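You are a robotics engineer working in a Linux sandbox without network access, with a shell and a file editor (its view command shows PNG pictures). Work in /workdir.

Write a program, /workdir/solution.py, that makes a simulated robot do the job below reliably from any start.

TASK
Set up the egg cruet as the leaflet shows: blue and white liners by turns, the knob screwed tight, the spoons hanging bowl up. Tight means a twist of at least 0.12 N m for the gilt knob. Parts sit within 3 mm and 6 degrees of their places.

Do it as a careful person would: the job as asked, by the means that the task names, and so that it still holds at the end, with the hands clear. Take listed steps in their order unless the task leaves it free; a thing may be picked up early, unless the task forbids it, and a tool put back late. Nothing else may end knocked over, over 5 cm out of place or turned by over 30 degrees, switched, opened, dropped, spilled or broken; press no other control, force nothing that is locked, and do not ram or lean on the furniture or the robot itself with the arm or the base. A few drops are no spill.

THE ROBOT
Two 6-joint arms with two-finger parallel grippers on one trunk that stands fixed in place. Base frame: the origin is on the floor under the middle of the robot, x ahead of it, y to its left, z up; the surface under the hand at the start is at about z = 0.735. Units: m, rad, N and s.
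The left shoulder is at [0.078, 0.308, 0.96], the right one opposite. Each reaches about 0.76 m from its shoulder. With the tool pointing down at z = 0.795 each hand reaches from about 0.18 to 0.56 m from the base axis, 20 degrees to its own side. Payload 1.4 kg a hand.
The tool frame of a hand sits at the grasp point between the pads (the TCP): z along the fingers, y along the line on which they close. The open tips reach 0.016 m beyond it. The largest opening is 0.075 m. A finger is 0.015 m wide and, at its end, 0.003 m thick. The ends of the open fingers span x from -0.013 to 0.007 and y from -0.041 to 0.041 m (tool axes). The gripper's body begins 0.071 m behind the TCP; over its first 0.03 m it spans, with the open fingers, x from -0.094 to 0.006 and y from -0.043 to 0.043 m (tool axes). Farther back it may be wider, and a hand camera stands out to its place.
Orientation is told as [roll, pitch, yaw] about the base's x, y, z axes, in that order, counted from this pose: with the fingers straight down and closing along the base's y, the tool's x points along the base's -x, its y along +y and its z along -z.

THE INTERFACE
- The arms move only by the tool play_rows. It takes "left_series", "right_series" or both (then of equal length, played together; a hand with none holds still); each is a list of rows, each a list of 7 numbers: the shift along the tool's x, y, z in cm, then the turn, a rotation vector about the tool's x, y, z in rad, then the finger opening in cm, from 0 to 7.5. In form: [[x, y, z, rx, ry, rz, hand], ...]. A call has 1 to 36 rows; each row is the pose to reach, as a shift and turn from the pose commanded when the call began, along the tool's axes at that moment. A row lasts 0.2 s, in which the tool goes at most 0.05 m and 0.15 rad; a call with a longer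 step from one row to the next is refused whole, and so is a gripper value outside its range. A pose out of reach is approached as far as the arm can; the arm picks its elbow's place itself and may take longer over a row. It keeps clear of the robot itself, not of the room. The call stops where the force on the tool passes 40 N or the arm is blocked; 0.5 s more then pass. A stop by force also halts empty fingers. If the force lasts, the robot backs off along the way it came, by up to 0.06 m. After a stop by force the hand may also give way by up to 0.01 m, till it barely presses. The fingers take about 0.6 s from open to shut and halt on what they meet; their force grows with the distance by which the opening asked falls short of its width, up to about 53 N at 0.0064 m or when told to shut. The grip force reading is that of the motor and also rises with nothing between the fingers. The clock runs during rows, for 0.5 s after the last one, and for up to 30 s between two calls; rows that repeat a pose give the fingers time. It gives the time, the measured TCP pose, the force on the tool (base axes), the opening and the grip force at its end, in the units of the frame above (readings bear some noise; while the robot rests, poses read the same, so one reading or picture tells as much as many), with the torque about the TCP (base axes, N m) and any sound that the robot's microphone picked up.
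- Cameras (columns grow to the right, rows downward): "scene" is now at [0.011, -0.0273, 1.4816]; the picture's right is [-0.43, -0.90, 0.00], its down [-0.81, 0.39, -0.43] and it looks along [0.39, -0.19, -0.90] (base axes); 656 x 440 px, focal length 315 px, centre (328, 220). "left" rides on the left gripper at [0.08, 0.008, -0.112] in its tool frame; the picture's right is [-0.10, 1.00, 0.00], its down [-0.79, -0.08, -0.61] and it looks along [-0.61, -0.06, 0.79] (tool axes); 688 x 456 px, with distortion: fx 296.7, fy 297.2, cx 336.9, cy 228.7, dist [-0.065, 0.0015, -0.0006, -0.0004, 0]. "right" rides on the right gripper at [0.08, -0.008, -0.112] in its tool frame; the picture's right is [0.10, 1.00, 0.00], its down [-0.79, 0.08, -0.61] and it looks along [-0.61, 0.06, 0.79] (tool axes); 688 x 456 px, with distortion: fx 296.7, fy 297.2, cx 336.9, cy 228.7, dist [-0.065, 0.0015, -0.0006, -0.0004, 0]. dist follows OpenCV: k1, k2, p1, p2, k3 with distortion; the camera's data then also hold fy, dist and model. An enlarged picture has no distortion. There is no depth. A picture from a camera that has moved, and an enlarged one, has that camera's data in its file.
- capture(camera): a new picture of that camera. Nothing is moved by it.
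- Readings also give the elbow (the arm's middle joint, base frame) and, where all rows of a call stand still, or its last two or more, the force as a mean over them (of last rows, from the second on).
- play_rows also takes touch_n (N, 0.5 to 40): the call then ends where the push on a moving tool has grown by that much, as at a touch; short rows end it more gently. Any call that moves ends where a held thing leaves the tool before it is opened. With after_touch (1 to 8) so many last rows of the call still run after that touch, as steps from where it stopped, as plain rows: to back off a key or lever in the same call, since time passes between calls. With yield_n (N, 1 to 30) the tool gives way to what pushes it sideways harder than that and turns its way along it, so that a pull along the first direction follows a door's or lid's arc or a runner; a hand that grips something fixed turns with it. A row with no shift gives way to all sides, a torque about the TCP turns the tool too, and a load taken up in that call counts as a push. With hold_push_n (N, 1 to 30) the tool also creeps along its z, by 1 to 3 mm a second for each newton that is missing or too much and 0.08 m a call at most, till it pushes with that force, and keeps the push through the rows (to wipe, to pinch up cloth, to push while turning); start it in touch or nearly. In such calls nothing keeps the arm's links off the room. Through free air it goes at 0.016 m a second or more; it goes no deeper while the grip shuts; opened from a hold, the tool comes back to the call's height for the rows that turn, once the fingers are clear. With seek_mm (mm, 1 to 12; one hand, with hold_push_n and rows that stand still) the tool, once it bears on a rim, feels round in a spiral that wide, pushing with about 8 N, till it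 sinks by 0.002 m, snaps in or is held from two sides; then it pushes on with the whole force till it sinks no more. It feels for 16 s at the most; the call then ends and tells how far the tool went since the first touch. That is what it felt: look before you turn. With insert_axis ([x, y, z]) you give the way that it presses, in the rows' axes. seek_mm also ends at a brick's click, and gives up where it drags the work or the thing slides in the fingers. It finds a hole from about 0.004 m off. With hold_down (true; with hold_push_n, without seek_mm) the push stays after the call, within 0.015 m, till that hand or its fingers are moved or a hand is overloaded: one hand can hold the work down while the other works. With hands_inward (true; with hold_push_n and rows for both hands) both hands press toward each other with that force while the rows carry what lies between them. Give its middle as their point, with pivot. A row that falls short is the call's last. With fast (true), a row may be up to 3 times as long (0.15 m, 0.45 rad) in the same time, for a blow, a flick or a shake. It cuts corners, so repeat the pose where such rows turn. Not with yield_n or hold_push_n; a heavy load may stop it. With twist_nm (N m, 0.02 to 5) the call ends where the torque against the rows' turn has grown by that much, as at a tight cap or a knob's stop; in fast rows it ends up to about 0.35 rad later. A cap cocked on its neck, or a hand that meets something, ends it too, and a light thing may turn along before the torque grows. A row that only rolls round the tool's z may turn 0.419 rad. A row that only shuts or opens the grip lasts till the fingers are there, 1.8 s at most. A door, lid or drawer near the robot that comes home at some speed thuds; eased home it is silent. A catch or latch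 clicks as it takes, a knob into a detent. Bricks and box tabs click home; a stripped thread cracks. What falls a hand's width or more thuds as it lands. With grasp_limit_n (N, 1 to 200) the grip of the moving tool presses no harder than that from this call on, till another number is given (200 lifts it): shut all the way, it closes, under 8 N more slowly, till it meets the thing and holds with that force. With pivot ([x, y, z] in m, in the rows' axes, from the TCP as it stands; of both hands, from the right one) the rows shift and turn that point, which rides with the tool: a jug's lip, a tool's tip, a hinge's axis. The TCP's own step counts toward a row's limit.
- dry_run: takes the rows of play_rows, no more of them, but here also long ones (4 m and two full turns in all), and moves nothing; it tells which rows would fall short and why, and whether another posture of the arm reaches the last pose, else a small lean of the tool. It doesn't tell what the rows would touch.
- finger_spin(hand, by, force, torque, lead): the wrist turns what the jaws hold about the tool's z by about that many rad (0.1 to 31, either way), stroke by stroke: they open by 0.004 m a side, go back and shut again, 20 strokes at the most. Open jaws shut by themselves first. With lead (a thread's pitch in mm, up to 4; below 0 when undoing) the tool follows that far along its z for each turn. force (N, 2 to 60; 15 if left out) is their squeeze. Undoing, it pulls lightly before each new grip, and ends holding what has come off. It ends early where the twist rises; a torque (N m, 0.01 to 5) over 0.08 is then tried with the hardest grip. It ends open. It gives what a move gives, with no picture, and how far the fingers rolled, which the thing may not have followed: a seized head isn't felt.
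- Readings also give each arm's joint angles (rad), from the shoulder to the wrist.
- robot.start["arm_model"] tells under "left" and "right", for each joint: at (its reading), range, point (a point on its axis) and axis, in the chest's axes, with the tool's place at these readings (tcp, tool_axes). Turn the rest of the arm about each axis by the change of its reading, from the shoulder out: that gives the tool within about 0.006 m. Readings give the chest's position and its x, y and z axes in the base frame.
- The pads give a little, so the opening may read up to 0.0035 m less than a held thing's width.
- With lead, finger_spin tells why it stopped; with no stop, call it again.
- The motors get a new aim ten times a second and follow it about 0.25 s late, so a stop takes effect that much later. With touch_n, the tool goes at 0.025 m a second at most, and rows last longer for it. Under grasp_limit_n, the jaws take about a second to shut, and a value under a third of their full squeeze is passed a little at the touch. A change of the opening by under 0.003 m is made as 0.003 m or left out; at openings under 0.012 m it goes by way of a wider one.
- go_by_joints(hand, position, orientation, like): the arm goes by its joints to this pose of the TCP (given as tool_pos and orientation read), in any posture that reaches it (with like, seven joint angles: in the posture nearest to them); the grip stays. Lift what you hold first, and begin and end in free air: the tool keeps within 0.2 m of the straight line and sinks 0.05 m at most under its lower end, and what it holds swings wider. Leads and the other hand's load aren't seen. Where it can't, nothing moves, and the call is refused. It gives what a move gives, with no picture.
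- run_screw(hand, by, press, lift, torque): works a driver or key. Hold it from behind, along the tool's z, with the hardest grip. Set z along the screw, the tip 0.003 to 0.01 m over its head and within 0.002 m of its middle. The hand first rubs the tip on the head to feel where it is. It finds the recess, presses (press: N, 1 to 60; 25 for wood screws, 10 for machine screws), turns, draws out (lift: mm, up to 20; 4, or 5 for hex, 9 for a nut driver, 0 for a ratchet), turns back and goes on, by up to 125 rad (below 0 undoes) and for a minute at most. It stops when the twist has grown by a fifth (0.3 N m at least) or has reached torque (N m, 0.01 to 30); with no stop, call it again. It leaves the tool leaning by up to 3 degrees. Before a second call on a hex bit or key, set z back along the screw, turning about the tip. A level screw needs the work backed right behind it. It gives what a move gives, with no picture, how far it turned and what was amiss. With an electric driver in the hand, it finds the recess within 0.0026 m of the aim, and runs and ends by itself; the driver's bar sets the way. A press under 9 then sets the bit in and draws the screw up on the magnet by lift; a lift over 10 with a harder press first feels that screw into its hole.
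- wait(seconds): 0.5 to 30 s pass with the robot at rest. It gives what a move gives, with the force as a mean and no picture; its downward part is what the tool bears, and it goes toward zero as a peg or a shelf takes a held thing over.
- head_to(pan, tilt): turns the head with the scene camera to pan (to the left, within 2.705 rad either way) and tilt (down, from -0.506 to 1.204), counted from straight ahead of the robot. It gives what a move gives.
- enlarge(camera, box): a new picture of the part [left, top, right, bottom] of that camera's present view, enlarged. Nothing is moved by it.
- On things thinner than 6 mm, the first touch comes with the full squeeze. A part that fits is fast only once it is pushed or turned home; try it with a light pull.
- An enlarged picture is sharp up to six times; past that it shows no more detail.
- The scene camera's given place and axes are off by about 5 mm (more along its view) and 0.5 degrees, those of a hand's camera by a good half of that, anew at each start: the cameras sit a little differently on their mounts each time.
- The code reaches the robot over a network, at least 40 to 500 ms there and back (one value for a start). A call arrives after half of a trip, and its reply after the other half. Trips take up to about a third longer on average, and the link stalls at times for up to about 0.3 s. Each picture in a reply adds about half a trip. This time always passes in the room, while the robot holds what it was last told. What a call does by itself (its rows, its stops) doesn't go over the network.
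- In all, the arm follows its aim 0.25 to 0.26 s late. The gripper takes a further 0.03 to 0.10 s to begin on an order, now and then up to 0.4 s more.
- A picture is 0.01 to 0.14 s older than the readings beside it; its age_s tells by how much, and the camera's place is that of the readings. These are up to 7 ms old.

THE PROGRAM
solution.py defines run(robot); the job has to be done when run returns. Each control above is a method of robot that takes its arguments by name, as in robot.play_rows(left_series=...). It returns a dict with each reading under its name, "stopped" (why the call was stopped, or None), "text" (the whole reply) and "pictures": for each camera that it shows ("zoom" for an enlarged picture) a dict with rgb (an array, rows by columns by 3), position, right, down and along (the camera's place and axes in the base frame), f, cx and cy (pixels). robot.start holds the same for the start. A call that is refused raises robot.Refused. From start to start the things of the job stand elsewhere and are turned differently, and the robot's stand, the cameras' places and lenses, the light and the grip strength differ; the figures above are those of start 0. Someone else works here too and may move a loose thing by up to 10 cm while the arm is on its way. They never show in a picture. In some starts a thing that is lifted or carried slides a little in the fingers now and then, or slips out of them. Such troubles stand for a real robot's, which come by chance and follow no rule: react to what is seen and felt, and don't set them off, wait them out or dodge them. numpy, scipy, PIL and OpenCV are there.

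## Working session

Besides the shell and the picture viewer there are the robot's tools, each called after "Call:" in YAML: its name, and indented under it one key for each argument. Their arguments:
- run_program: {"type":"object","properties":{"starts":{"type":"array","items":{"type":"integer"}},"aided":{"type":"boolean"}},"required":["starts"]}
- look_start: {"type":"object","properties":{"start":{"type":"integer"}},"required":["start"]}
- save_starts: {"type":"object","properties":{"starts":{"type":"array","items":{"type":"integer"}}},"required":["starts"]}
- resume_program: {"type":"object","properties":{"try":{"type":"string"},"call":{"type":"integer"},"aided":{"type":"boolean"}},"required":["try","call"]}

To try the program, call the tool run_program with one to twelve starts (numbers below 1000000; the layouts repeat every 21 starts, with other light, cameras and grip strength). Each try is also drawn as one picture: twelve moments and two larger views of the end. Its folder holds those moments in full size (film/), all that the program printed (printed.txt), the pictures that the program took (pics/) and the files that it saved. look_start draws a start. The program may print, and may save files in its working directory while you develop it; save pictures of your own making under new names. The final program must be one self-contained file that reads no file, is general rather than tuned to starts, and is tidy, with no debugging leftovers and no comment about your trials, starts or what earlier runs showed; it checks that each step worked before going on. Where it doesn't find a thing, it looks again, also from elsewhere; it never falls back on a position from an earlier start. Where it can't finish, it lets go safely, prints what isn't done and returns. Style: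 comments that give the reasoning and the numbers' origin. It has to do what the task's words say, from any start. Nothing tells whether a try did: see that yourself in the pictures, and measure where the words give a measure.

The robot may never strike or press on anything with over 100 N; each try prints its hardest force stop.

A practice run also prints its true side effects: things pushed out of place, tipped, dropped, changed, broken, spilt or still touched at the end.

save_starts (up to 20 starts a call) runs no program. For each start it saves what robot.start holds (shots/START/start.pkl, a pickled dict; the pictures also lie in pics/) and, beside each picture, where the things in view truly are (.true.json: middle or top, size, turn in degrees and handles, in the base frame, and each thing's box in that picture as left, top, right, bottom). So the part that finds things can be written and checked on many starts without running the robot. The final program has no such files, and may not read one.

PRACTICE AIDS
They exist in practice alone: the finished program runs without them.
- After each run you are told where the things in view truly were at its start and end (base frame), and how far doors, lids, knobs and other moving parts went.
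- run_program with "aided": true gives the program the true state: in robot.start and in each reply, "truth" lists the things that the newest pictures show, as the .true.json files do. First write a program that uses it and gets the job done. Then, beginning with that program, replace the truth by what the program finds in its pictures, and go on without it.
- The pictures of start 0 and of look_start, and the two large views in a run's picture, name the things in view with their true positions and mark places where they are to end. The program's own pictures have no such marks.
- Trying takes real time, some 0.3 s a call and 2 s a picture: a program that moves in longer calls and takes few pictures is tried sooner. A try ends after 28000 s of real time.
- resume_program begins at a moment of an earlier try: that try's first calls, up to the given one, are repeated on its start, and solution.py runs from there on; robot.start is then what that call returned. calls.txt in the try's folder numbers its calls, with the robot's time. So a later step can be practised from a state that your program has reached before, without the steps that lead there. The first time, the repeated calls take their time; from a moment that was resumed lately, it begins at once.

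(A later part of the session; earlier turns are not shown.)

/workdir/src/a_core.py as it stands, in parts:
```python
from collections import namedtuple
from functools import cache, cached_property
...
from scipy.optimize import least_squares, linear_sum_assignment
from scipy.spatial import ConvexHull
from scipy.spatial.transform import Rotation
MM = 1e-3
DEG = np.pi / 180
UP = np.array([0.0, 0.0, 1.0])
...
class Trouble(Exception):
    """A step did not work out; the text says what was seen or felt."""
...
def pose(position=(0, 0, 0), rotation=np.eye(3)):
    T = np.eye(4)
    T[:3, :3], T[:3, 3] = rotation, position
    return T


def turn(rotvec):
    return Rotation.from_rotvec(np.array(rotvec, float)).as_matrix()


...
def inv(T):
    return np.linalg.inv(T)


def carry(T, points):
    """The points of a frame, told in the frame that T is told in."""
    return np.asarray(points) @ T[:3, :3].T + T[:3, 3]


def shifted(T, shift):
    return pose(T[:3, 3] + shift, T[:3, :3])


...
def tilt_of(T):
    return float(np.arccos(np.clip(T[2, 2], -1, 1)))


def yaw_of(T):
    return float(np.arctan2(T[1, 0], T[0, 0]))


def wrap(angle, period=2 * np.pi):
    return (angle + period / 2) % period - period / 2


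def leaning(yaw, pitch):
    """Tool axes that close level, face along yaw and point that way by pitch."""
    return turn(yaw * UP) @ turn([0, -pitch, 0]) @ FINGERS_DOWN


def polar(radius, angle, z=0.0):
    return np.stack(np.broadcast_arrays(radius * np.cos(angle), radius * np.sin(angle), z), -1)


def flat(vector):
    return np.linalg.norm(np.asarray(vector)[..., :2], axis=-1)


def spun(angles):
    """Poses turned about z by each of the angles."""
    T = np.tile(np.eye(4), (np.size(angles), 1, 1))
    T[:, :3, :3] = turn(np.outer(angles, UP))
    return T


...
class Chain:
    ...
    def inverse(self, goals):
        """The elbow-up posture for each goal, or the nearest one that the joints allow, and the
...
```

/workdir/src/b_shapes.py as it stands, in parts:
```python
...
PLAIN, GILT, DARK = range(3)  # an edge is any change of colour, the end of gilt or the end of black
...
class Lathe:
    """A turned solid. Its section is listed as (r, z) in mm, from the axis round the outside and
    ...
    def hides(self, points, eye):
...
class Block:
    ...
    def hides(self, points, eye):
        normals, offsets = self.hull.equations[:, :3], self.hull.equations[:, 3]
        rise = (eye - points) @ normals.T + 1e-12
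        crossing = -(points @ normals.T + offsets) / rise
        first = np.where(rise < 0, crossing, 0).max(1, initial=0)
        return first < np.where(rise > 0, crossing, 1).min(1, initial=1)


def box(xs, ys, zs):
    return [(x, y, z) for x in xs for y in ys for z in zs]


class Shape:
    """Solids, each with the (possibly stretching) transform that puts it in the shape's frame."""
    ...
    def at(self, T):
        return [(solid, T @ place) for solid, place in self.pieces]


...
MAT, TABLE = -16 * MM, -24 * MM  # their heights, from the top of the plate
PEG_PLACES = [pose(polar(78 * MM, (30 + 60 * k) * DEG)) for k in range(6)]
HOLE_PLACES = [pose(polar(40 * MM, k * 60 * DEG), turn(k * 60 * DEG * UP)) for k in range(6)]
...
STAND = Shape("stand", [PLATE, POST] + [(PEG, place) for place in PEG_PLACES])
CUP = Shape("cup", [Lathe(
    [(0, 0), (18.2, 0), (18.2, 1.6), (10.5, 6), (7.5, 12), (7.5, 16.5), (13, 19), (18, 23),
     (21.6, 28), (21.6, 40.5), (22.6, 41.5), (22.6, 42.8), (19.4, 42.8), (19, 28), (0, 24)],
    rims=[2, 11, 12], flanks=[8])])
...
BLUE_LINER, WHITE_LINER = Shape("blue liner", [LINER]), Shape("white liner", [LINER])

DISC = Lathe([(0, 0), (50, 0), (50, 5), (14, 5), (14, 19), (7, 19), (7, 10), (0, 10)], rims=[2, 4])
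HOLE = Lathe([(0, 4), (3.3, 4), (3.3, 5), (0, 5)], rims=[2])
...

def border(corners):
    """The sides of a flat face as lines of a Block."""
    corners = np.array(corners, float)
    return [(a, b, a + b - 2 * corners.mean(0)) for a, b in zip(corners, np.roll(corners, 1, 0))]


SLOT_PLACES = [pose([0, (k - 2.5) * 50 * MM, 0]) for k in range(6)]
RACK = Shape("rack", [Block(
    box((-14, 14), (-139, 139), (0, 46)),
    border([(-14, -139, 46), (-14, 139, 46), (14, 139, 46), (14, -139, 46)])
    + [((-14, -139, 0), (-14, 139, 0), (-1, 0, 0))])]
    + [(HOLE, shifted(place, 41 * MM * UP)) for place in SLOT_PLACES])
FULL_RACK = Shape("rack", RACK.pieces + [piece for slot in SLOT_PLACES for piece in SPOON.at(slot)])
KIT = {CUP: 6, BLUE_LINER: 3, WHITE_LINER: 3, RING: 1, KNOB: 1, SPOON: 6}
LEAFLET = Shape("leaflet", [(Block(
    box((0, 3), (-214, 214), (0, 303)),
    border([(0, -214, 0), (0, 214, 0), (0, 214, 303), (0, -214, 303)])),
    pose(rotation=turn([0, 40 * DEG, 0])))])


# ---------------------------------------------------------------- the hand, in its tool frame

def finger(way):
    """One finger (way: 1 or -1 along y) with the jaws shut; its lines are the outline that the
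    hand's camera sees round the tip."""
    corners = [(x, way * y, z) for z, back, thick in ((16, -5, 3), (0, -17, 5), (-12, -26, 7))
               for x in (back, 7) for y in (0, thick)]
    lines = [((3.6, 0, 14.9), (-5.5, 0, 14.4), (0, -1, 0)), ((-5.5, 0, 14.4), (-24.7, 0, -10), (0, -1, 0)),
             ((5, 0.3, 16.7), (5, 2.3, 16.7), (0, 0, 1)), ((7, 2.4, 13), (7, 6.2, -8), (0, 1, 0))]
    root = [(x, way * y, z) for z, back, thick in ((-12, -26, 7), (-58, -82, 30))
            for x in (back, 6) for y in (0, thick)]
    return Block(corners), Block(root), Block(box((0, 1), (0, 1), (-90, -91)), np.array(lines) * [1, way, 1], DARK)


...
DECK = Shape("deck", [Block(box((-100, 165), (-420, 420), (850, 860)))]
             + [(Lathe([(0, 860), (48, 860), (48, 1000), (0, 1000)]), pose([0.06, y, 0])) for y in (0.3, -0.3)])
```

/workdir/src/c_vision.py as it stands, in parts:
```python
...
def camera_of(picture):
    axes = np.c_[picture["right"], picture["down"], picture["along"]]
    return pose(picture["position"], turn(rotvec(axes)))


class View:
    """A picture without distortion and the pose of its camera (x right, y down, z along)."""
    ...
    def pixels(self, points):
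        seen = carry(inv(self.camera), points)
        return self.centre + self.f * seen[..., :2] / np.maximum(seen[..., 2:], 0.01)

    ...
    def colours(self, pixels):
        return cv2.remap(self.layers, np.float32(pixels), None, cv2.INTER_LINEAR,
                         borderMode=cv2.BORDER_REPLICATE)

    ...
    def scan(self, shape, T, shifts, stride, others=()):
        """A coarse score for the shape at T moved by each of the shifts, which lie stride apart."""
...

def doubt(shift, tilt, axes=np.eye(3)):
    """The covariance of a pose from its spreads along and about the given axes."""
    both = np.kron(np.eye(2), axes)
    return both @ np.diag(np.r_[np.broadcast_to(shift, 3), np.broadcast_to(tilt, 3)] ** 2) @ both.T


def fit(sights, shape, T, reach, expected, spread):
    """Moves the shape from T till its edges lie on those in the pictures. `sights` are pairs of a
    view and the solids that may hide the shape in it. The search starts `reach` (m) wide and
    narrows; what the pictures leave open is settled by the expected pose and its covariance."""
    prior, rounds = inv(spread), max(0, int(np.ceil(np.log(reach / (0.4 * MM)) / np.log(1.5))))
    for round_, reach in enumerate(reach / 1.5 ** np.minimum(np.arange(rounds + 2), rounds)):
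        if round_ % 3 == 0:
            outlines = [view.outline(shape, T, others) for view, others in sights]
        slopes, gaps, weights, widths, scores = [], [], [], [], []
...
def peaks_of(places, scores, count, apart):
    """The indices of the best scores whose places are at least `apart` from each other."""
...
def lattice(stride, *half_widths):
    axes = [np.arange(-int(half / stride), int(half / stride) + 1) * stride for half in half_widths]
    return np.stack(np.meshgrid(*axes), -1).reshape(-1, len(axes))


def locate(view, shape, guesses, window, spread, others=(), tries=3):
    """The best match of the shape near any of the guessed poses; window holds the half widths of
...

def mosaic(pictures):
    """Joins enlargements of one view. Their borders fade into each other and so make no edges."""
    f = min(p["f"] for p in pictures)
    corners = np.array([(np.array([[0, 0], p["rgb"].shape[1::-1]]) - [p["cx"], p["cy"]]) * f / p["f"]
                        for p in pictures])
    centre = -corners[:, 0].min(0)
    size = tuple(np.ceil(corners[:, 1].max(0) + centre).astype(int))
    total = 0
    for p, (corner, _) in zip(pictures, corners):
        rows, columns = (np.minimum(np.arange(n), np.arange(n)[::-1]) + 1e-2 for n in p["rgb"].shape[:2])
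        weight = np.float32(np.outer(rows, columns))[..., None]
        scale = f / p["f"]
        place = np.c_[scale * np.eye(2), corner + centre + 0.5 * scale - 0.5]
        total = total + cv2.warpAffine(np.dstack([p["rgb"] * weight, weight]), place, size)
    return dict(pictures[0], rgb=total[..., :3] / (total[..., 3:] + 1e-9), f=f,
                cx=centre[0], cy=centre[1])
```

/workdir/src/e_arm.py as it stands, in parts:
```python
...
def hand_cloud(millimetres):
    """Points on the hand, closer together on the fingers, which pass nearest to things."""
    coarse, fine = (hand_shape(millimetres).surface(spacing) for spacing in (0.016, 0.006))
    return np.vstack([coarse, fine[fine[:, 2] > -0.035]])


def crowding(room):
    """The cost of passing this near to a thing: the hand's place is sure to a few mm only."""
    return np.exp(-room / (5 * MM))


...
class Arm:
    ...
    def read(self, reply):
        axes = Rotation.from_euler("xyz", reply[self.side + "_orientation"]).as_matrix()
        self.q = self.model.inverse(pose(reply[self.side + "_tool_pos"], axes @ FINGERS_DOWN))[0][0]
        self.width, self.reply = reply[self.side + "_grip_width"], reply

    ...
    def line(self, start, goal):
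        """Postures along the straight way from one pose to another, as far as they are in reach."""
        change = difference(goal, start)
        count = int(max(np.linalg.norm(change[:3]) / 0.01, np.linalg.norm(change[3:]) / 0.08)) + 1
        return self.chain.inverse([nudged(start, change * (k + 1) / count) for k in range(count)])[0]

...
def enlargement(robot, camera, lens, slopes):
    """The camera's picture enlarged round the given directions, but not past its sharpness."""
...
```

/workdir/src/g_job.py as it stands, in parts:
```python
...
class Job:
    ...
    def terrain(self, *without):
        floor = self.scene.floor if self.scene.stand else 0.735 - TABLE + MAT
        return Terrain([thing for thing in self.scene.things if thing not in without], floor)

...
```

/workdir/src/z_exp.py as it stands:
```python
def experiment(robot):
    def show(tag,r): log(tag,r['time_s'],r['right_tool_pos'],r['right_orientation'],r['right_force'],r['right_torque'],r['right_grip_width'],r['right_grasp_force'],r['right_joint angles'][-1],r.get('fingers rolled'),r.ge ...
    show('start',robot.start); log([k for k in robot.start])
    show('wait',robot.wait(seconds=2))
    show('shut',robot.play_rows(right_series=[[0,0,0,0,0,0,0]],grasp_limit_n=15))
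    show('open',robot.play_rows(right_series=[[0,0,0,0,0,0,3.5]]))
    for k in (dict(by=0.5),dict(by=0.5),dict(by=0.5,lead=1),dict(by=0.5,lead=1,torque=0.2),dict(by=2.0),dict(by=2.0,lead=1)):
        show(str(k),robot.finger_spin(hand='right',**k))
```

View /workdir/pics/r.png

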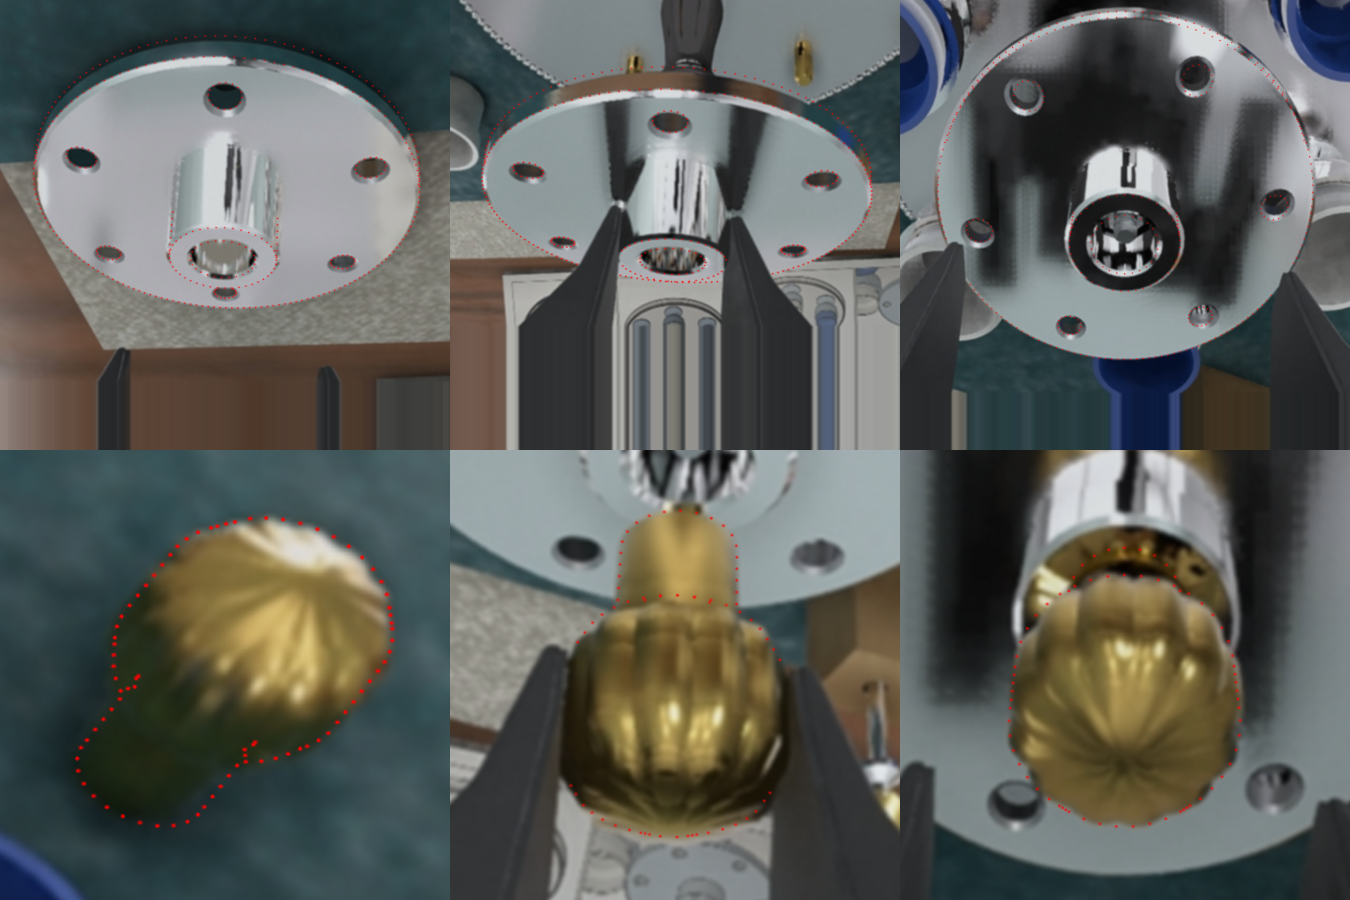

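```bash
cd /workdir && python - <<'EOF'
p='src/b_shapes.py'; s=open(p).read()
a=s.index('DISC = Lathe'); b=s.index('def border(')
s=s[:a]+'''DISC = Lathe([(0, 0), (50, 0.9), (49.8, 5), (14, 5), (14, 18.8), (8.4, 18.8), (8.4, 6), (0, 6)],
             rims=[1, 2, 4, 5])
HOLE = Lathe([(0, 4), (3.4, 4), (3.4, 5), (0, 5)], rims=[2])
RING = Shape("ring", [DISC] + [(HOLE, place) for place in HOLE_PLACES])

KNOB = Shape("knob", [Lathe([(0, 0), (7.6, 0), (7.6, 13.8), (11.9, 17.3), (13.5, 20.9), (13.5, 32.7),
                             (11.3, 36.6), (6.2, 39.7), (0, 41.2)], tint=GILT)])

# The middle of the stem is left out of the outline: it tells nothing of where the tip is.
HANDLE = Lathe([(0, 0), (1.2, 0.9), (2.4, 3.6), (2.4, 7.6), (2, 12), (2, 22), (2, 55), (2, 73), (6, 73),
                (6, 75), (2.3, 78.2), (2.3, 81), (0, 81)],
               rims=[9], flanks=[0, 1, 2, 3, 4, 6, 8], contours=[1, 2, 8])
BOWL = Lathe([(0, 0), (3.9, 0.5), (7.2, 1.6), (9.4, 2.8), (11, 3.9), (11, 4.5), (0, 4.5)], tint=GILT)
SPOON = Shape("spoon", [HANDLE, (BOWL, pose(np.array([2.2, 0, 95.3]) * MM,  # a dish drawn out long
                                            [[0, 0, -1], [0, 1, 0], [1.43, 0, 0]]))])


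'''+s[b:]
s=s.replace('''FULL_RACK = Shape("rack", RACK.pieces + [piece for slot in SLOT_PLACES for piece in SPOON.at(slot)])
KIT = {CUP: 6, BLUE_LINER: 3, WHITE_LINER: 3, RING: 1, KNOB: 1, SPOON: 6}
''','''FULL_RACK = Shape("rack", RACK.pieces + [piece for slot in SLOT_PLACES for piece in SPOON.at(slot)])
''')
s=s.replace('''    pose(rotation=turn([0, 40 * DEG, 0])))])
''','''    pose(rotation=turn([0, 40 * DEG, 0])))])

# The leaflet's steps, in its order. A seat is a pose on the stand and the depth over which the part
# slides onto it. The knob's seat is where its thread starts.
Seat = namedtuple("Seat", "shape place entry")
STEPS = [
    [Seat(CUP, place, 12 * MM) for place in PEG_PLACES],
    [Seat((BLUE_LINER, WHITE_LINER)[k % 2], shifted(place, 24 * MM * UP), 19 * MM)
     for k, place in enumerate(PEG_PLACES)],
    [Seat(RING, pose(84 * MM * UP), 16 * MM)],
    [Seat(KNOB, pose(98 * MM * UP), 5 * MM)],
    [Seat(SPOON, shifted(place, 16 * MM * UP), 73 * MM) for place in HOLE_PLACES],
]
SEATS = sum(STEPS, [])
KIT = Counter(seat.shape for seat in SEATS)
''')
open(p,'w').write(s)
p='src/a_core.py'; s=open(p).read()
s=s.replace("from collections import namedtuple","from collections import Counter, namedtuple")
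open(p,'w').write(s)
p='src/c_vision.py'; s=open(p).read()
a=s.index('def doubt('); b=s.index('def fit(')
s=s[:a]+'''def doubt(shift, tilt, axes=np.eye(3), lever=np.zeros(3)):
    """The covariance of a pose from its spreads along and about the given axes. The turns are
    about a point from which `lever` leads to the pose's origin."""
    spread = np.kron(np.eye(2), axes) * np.r_[np.broadcast_to(shift, 3), np.broadcast_to(tilt, 3)]
    spread[:3] += np.cross(spread[3:].T, lever).T
    return spread @ spread.T


'''+s[b:]
s=s.replace('''def mosaic(pictures):''','''def locate_part(view, shape, guesses, window, spread, others=(), tries=3):
    """As locate, but the ring's small holes get a search of their own once its disc is found."""
    match = locate(view, shape, guesses, window, spread, others, tries)
    if shape is RING:
        turns = match.pose @ spun(np.arange(-30, 30, 3) * DEG)
        match = max(match, locate(view, shape, turns, [3 * MM] * 3, spread, others, tries),
                    key=lambda option: option.score)
    return match


def mosaic(pictures):''')
open(p,'w').write(s)
EOF
cat > src/d_survey.py <<'EOF'


# ---------------------------------------------------------------- what stands where

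class Thing:
    """host: the stand or the rack, if the thing is on it and moves with it; seat: its seat there."""

    def __init__(self, shape, T, host=None, seat=None):
        self.shape, self.pose, self.host, self.seat = shape, T, host, seat
        self.score = 0.0  # how well it matched in the first survey that it was checked in

    @property
    def middle(self):
        return carry(self.pose, self.shape.middle)


def solids(things, *without):
    return [piece for thing in things if thing not in without
            for piece in thing.shape.at(thing.pose)]


def resting(shape, tilt, heading):
    """The shape on the level z = 0 with its middle over the origin, its top tipped to heading."""
    R = turn(heading * UP) @ turn([0, tilt, 0])
    cloud = shape.cloud @ R.T
    return pose(-np.r_[cloud[:, :2].mean(0), cloud[:, 2].min()], R)


@cache
def ways_to_rest(shape, fallen):
    """Poses to search for: upright or leaning (one side of the foot on the 8 mm step of the mat),
    or else fallen over."""
    headings = np.arange(16) * np.pi / 8
    if shape is RING:
        return [resting(shape, np.pi * fallen, yaw) for yaw in np.arange(6) * 10 * DEG]
    if shape is SPOON:
        return [resting(shape, np.pi / 2, a) for a in np.arange(48) * np.pi / 24 if fallen]
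    lying = [resting(shape, np.pi / 2, a) for a in headings]
    if shape is KNOB:  # it hardly stands by itself
        return [] if fallen else [resting(shape, 0, 0)] + lying
    if fallen:
        return lying + [resting(shape, np.pi, 0)]
    return [resting(shape, 0, 0)] + [resting(shape, 16 * DEG, a) for a in headings[::4]]


def has_colour(view, shape, T):
    """Edges alone cannot tell the two kinds of liner apart, nor a thing from a stray pattern."""
    r, g, b, gilt = view.colours(view.pixels(carry(T, shape.cloud[::7]))[None])[0].T
    blue = np.median((b - (r + g) / 2) / (r + g + b + 45))
    if shape in (KNOB, SPOON):
        return np.percentile(gilt, 80) > 0.1
    return blue > 0.13 if shape is BLUE_LINER else blue < 0.1


def likely_places(view, shape, fallen, count, middle, half, others):
    """Up to `count` places within `half` of `middle` where the shape may be, best first. The area is
    cut into fields, since a thing shows other edges when it is seen from another side."""
    stride, half = 4 * MM, np.divide(half, [2, 4])
    shifts = lattice(stride, *(half + stride), 0)
    places, scores = [], []
    for field, T in product(half * list(product((-1, 1), (-3, -1, 1, 3))), ways_to_rest(shape, fallen)):
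        T = shifted(T, middle + np.r_[field, 0])
        row = view.scan(shape, T, shifts, stride)
        for k in peaks_of(shifts, row, 6, 0.02):
            if has_colour(view, shape, shifted(T, shifts[k])):
                places.append(carry(T, shape.middle) + shifts[k])
                scores.append(row[k])
    if not places:
        return []
    places, scores = np.array(places), np.array(scores)
    for solid, T in others:  # what a known thing covers in the picture is explained by that thing
        scores[solid.hides(carry(inv(T), places), carry(inv(T), view.camera[:3, 3]))] *= 0.5
    return [np.r_[places[k][:2], middle[2]] for k in peaks_of(places, scores, count, 0.02)]


def sits_on(seat, T):
    """Is a part at T (in the stand's frame) on this seat? A part that has caught on something is
    6 mm or more too high, or leans by 8 degrees or more; the limits lie between that and the
    pictures' own error. The knob sinks below its seat as it is screwed in."""
    off = T[:3, 3] + (0.073 * (T[:3, 2] - UP) if seat.shape is SPOON else 0) - seat.place[:3, 3]
    lowest = -0.012 if seat.shape is KNOB else -3.5 * MM
    slack = 5 * MM if seat.shape is SPOON else 3.5 * MM  # the holes turn with the ring's play
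    return flat(off) < slack and lowest < off[2] < 3.5 * MM and tilt_of(T) < 7 * DEG


TABLE_HALF = np.array([0.3, 0.5])  # the kit's spread round the stand, and 10 cm for what is moved
ON_TABLE = doubt([0.01, 0.01, 0.004], 0.15)  # 4 mm: it stands on the mat or beside it
SURE = 0.5  # the least score of a true match where the place is unknown
LIKELY = 0.35  # and where the thing is expected


class Scene:
    """What the head's camera sees while both arms are out of its way. The world's frame is the
    base frame, set right by the few mm and tenths of a degree that make the stand level."""

    def __init__(self, robot):
        self.robot, self.correction = robot, np.eye(4)
        self.things = [Thing(DECK, np.eye(4))]
        self.stand = self.rack = self.lens = None
        self.middle = np.array([0.42, 0, 0.735 - TABLE + MAT])  # of the mat, once the stand is found

    def face(self, pan):
        self.robot.head_to(pan=pan, tilt=1.05)  # from the deck's edge to beyond the arms' reach
        self.lens = self.robot.capture(camera="scene")["pictures"]["scene"]
        return self.view(self.lens)

    def view(self, picture):
        return View(picture, camera_of(picture) @ self.correction)

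    def enlarged(self, points):
        seen = carry(inv(camera_of(self.lens) @ self.correction), points)
        return enlargement(self.robot, "scene", self.lens, seen[:, :2] / seen[:, 2:])

    def close_view(self, points):
        return self.view(self.enlarged(points))

    def table_view(self):
        corners = self.middle + np.array(box((-0.25, 0.35), (-0.2, 0.2), (0,)))
        return self.view(mosaic([self.enlarged(corners + [0, y, 0]) for y in (-0.31, 0, 0.31)]))

    def find_fixtures(self):
        """The stand, the leaflet and the rack with its spoons."""
        for pan in (0.0, 0.35, -0.35):
            view = self.face(pan)
            guesses = pose(self.middle - MAT * UP) @ spun(np.arange(-30, 30, 6) * DEG)
            loose = doubt(0.02, [0.02, 0.02, 0.1])
            rough = locate(view, STAND, guesses, (0.2, 0.36, 0), loose, tries=5).pose
            stand = locate(self.close_view(around(rough, 0.12)), STAND,
                           rough @ spun(np.arange(-30, 30, 4) * DEG), (0.012, 0.012, 0), loose)
            if stand.score > 0.7:
                break
        else:
            raise Trouble("the stand is nowhere to be seen")
        level = pose(stand.pose[:3, 3], turn(wrap(yaw_of(stand.pose), 60 * DEG) * UP))
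        askew = pose(stand.pose[:3, 3], turn(yaw_of(stand.pose) * UP)) @ inv(stand.pose)
        self.correction = inv(view.camera) @ askew @ view.camera
        self.stand, self.middle = Thing(STAND, level), level[:3, 3] + MAT * UP
        leaflet = locate(self.view(self.lens), LEAFLET,
                         pose(level[:3, 3] + [0.35, 0, TABLE]) @ spun(np.arange(-24, 25, 3) * DEG),
                         (0.12, 0.3, 0), doubt([0.02, 0.02, 0.003], [0.01, 0.05, 0.1]))
        self.things += [self.stand] + [Thing(LEAFLET, leaflet.pose)] * (leaflet.score > SURE)
        rack = locate(self.table_view(), FULL_RACK,
                      pose(self.middle + [0.08, 0, 0]) @ spun(np.arange(-15, 16, 2.5) * DEG),
                      (0.16, 0.36, 0), doubt([0.02, 0.02, 0.001], [0.003, 0.003, 0.1]), tries=5)
        if rack.score < SURE:
            raise Trouble("the rack with the spoons is nowhere to be seen")
        self.rack = Thing(RACK, rack.pose)
        self.things += [self.rack] + [Thing(SPOON, rack.pose @ slot, self.rack) for slot in SLOT_PLACES]

    # ------------------------------------------------------------ the state of the job

    def loose(self, *shapes):
        return [thing for thing in self.things if thing.shape in shapes and not thing.seat]

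    def seated(self, shape):
        return [thing for thing in self.things if thing.shape is shape and thing.seat]

    def open_seats(self, seats):
        return [seat for seat in seats if not any(thing.seat is seat for thing in self.things)]

    def missing(self):
        return KIT - Counter(thing.shape for thing in self.things)

    def whole(self, host):
        """The host and what is on it as one shape, and the solids of all else."""
        own = [thing for thing in self.things if host in (thing, thing.host)]
        pieces = [(solid, inv(host.pose) @ T) for solid, T in solids(own)]
        return Shape(host.shape.name, pieces), solids(self.things, *own)

    def enter(self, shape, T, stand):
        """Notes a part that is seen at T while the stand is seen at `stand`."""
        thing = Thing(shape, self.stand.pose @ inv(stand) @ T)
        for seat in self.open_seats(SEATS):
            if seat.shape is shape and sits_on(seat, inv(stand) @ T):
                thing.host, thing.seat = self.stand, seat
                if shape in (CUP, BLUE_LINER, WHITE_LINER):  # the seat is surer than the sight
                    thing.pose = self.stand.pose @ seat.place
        self.things.append(thing)
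        return thing

    # ------------------------------------------------------------ looking over the table

    def survey(self):
        """Checks that each thing is still where it was, and searches for the parts that aren't."""
        table, cruet = self.table_view(), self.close_view(around(self.stand.pose, 0.12))
        self.track(self.rack, table, table)
        if self.track(self.stand, cruet, table):
            cruet = self.close_view(around(self.stand.pose, 0.12))
        for thing in self.loose(*KIT):
            score = fit([(table, solids(self.things, thing))], thing.shape, thing.pose, 1.0 * MM,
                        thing.pose, doubt(1.5 * MM, 0.03)).score
            if score < max(0.7 * thing.score, 0.3):
                self.things.remove(thing)
            thing.score = thing.score or score
        for fallen in (False, True):
            self.search(table, self.close_view, self.middle + [0.05, 0, -3 * MM], TABLE_HALF, fallen)
            if not fallen:
                self.search_seats(cruet)

    def track(self, host, view, table):
        """Follows the stand or the rack if it has been pushed. Tells whether it went far."""
        shape, others = self.whole(host)
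        level = doubt([0.01, 0.01, 0.3 * MM], [0.002, 0.002, 0.1])
        match = locate(view, shape, host.pose @ spun(np.arange(-9, 10, 3) * DEG), (0.006, 0.006, 0),
                       level, others)
        if match.score < SURE:
            match = max(match, locate(table, shape, host.pose @ spun(np.arange(-27, 28, 3) * DEG),
                                      (0.12, 0.12, 0), level, tries=5), key=lambda m: m.score)
        if match.score < LIKELY:
            return False
        way = flat(match.pose[:3, 3] - host.pose[:3, 3])
        if way > 1.5 * MM or abs(yaw_of(inv(host.pose) @ match.pose)) > 1.5 * DEG:
            motion = match.pose @ inv(host.pose)
            for thing in self.things:
                if host in (thing, thing.host):
                    thing.pose = motion @ thing.pose
        return way > 0.02

    def search(self, view, closer, middle, half, fallen):
        """Takes a closer look at each likely place; keeps the best matches that don't overlap."""
        found, close_views, others = [], [], solids(self.things)
        for shape, count in self.missing().items():
            for place in likely_places(view, shape, fallen, count + 3, middle, half, others):
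                guesses = [shifted(T, place) for T in ways_to_rest(shape, fallen)]
                rough = locate(view, shape, guesses, (0.008, 0.008, 0), ON_TABLE, others)
                if rough.score < LIKELY or not self.is_free(Thing(shape, rough.pose)):
                    continue
                near = [v for at, v in close_views if flat(at - place) < 0.02]
                if not near:
                    near = [closer(around(pose(place), 0.06))]
                    close_views.append((place, near[0]))
                match = locate_part(near[0], shape, guesses, (0.008, 0.008, 0), ON_TABLE, others, 4)
                if match.score > SURE and has_colour(near[0], shape, match.pose):
                    found.append((match.score, Thing(shape, match.pose)))
        for _, thing in sorted(found, key=lambda pair: -pair[0]):
            if thing.shape in self.missing() and self.is_free(thing):
                self.things.append(thing)

    def search_seats(self, view):
        """A part that is missed may be on a seat after all, or be caught askew on one."""

    def is_free(self, thing):
        """Two things can't be in one place: is the middle of this one clear of the others?"""
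        return not any(np.linalg.norm(carry(other.pose, other.shape.cloud[::9]) - thing.middle,
                                      axis=1).min() < 0.016 for other in self.things)

    def free_spots(self, count):
        """Places on the mat (0.28 x 0.72 m round the stand) that are far from all things."""
        spots = self.middle + lattice(0.02, 0.101, 0.321, 0)
        taken = np.vstack([carry(thing.pose, thing.shape.cloud[::9]) for thing in self.things])
        room = cKDTree(taken[:, :2]).query(spots[:, :2])[0]
        return spots[peaks_of(spots, np.minimum(room, 0.08) - 0.02 * flat(spots - self.middle),
                              count, 0.09)]


def around(T, radius):
    """Points that frame a picture of what stands at T."""
    return T[:3, 3] + polar(radius, np.arange(12) * 30 * DEG, 0.02)
EOF
sed -i 's/from scipy.spatial import ConvexHull/from scipy.spatial import ConvexHull, cKDTree/' src/a_core.py
cat > src/f_plan.py <<'EOF'


# ---------------------------------------------------------------- choosing hand and grip

PAD = np.array([-1, 0, 10]) * MM  # the middle of the pads' last 12 mm, in the tool frame
TIP_CORNERS = np.array([[-5, 0, 16], [7, 0, 16]]) * MM
JAW_PLAY = 14 * MM  # the jaws come down this much wider than the thing

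# width: between the pads; height: of PAD on the axis; lowest: the tips stay above it; squeeze (N);
# alike: how many of the 24 TURNS about its axis leave it as good as unchanged
Handling = namedtuple("Handling", "width height lowest squeeze alike")
LINER_HANDLING = Handling(41.2 * MM, 30 * MM, 23 * MM, 20, 24)
HANDLING = {
    CUP: Handling(45.2 * MM, 36 * MM, 0.0, 25, 24),
    BLUE_LINER: LINER_HANDLING,
    WHITE_LINER: LINER_HANDLING,
    RING: Handling(28 * MM, 13 * MM, 8 * MM, 40, 6),
    KNOB: Handling(27 * MM, 27 * MM, 0.0, 30, 24),
    SPOON: Handling(22 * MM, 95 * MM, 0.0, 25, 24),
}
PITCHES = np.arange(-180, 180, 5) * DEG  # of the fingers against the thing's axis
TURNS = spun(np.arange(24) * 15 * DEG)

# A spoon's bowl is pinched flat (it turns itself into line from 45 degrees off) or else by its
# edges, which hold it less firmly; between the two it would squirm out.
SPOON_TURN_COSTS = np.tile([0.3, 0.4, np.inf, 0.1, 0.03, 0, 0, 0, 0.03, 0.1, np.inf, 0.4], 2)

Place = namedtuple("Place", "pose entry seat")  # where a part is, or is to go; seat may be None
Plan = namedtuple("Plan", "cost arm thing grip place")  # grip: the tool's pose in the thing's frame


def grip_at(shape, pitch):
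    """The tool's pose on an upright thing, closing along its y and pitched about that line."""
    handling, R = HANDLING[shape], leaning(0, pitch)
    below = -((TIP_CORNERS - PAD) @ R[2]).min()
    return pose(max(handling.height, handling.lowest + below) * UP - R @ PAD, R)


@cache
def all_grips(shape):
    """By pitch and turn."""
    return TURNS[None] @ np.array([grip_at(shape, pitch) for pitch in PITCHES])[:, None]


def pose_costs(arm, shape, tools, entry, terrain):
    """How good each tool pose is to come down to from above `entry`: inf if it can't be done. Far
    from things and from the end of reach is good, and so are level jaws and a straight wrist."""
    costs = np.full(tools.shape[:-2], np.inf)
    fine = (np.abs(tools[..., 2, 1]) < 0.3) & (tools[..., 2, 2] < -0.49)
    if fine.any():
        raised = tools[fine]
        raised[:, 2, 3] += max(entry + 0.015, 0.035)
        (q, low), (_, high) = arm.chain.inverse(tools[fine]), arm.chain.inverse(raised)
        reserve = np.minimum(low, high)
        costs[fine] = (np.exp(-np.maximum(reserve, 0) / (8 * MM)) + 3 * raised[:, 2, 1] ** 2
                       + 0.4 * (1 + raised[:, 2, 2]) + 0.02 * q[:, 5] ** 2
                       + 0.05 * (q[:, 4] - np.pi / 2) ** 2 + np.where(reserve > 3 * MM, 0, np.inf))
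    fine = np.isfinite(costs)
    if fine.any():
        room = terrain.room(tools[fine], hand_cloud(round((HANDLING[shape].width + JAW_PLAY) / MM)))
        costs[fine] += np.where(room > 3 * MM, 3 * crowding(room), np.inf)
    return costs


def grip_costs(arms, shape, place, terrain, taking=False):
    """The cost of each grip on a thing at this place: by arm, pitch, turn that comes to the same,
    and turn that doesn't."""
    tools = place.pose @ all_grips(shape)
    costs = np.array([pose_costs(arm, shape, tools, place.entry, terrain) for arm in arms])
    if taking and shape is SPOON and tilt_of(place.pose) < 45 * DEG:
        costs += SPOON_TURN_COSTS
    return costs.reshape(len(arms), len(PITCHES), HANDLING[shape].alike, -1)


def move_costs(starts, ends):
    """For each pair of places, the cost of the best grip that suits both."""
    starts, ends = (np.min(costs, axis=3).reshape(len(costs), -1) for costs in (starts, ends))
    return (starts[:, None] + ends).min(2)


def best_plan(arms, thing, start, end, place):
    costs = start + end.min(2, keepdims=True)
    arm, pitch, turn_ = np.unravel_index(np.argmin(costs), (len(arms), len(PITCHES), len(TURNS)))
    return Plan(costs.min(), arms[arm], thing, all_grips(thing.shape)[pitch, turn_], place)
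EOF
```

```text
(no output)
```

```bash
cd /workdir && ls -la . src && wc -l src/*.py && cat mk.sh
```

```text
.:
total 204
drwxr-xr-x  8 agent agent  4096 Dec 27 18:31 .
drwxr-xr-x 22 root  root   4096 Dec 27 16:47 ..
drwxr-xr-x  2 agent agent  4096 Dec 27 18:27 __pycache__
-rw-r--r--  1 agent agent  8514 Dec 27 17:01 ba.pkl
-rw-r--r--  1 agent agent  3406 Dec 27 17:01 ba.py
-rw-r--r--  1 agent agent  1800 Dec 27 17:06 ba2.py
-rw-r--r--  1 agent agent  2076 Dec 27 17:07 ba3.py
-rw-r--r--  1 agent agent  2657 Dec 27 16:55 base.py
-rw-r--r--  1 agent agent  1123 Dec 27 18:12 brief.py
-rw-r--r--  1 agent agent  1049 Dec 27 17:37 dev.py
-rw-r--r--  1 agent agent  2983 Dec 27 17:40 dims.py
-rw-r--r--  1 agent agent  3359 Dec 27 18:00 fake.py
-rw-r--r--  1 agent agent  3006 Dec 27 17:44 feas.py
-rw-r--r--  1 agent agent  1387 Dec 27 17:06 gm.py
-rw-r--r--  1 agent agent   486 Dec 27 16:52 grid.py
-rw-r--r--  1 agent agent  2087 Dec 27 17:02 kcal.py
-rw-r--r--  1 agent agent  2702 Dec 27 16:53 kin.py
-rwxr-xr-x  1 agent agent   212 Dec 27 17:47 mk.sh
-rw-r--r--  1 agent agent   442 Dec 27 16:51 mont.py
drwxr-xr-x  2 agent agent  4096 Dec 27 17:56 pics
-rw-r--r--  1 agent agent  2114 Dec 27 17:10 prof.py
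-rw-r--r--  1 agent agent     5 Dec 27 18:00 rec.pkl
-rw-r--r--  1 agent agent  1414 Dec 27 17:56 rec.py
drwxr-xr-x 35 agent agent  4096 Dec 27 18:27 runs
drwxr-xr-x 22 agent agent  4096 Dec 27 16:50 shots
-rw-r--r--  1 agent agent 68130 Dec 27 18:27 solution.py
drwxr-xr-x  2 agent agent  4096 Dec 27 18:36 src
drwxr-xr-x  3 agent agent  4096 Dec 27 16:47 start0
-rw-r--r--  1 agent agent   349 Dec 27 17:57 t1.py
-rw-r--r--  1 agent agent  1909 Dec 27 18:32 t2.py
-rw-r--r--  1 agent agent  2060 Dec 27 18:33 t3.py
-rw-r--r--  1 agent agent   495 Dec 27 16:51 tab.py
-rw-r--r--  1 agent agent  2427 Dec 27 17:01 vis.py

src:
total 108
drwxr-xr-x 2 agent agent  4096 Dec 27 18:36 .
drwxr-xr-x 8 agent agent  4096 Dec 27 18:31 ..
-rw-r--r-- 1 agent agent  6142 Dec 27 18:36 a_core.py
-rw-r--r-- 1 agent agent 12378 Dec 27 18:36 b_shapes.py
-rw-r--r-- 1 agent agent 13082 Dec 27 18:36 c_vision.py
-rw-r--r-- 1 agent agent 13281 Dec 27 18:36 d_survey.py
-rw-r--r-- 1 agent agent 10343 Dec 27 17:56 e_arm.py
-rw-r--r-- 1 agent agent  4098 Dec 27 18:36 f_plan.py
-rw-r--r-- 1 agent agent  9660 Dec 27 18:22 g_job.py
-rw-r--r-- 1 agent agent  4377 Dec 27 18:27 z_dev.py
-rw-r--r-- 1 agent agent   702 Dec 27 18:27 z_exp.py
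  153 src/a_core.py
  240 src/b_shapes.py
  236 src/c_vision.py
  258 src/d_survey.py
  193 src/e_arm.py
   84 src/f_plan.py
  183 src/g_job.py
   67 src/z_dev.py
    8 src/z_exp.py
 1422 total
#!/bin/bash
cd /workdir; cat src/[a-x]_*.py > solution.py
[ "$1" = final ] || cat src/z_dev.py >> solution.py
[ "$1" = exp ] && cat src/z_exp.py >> solution.py
python -m py_compile solution.py; wc -l solution.py
```

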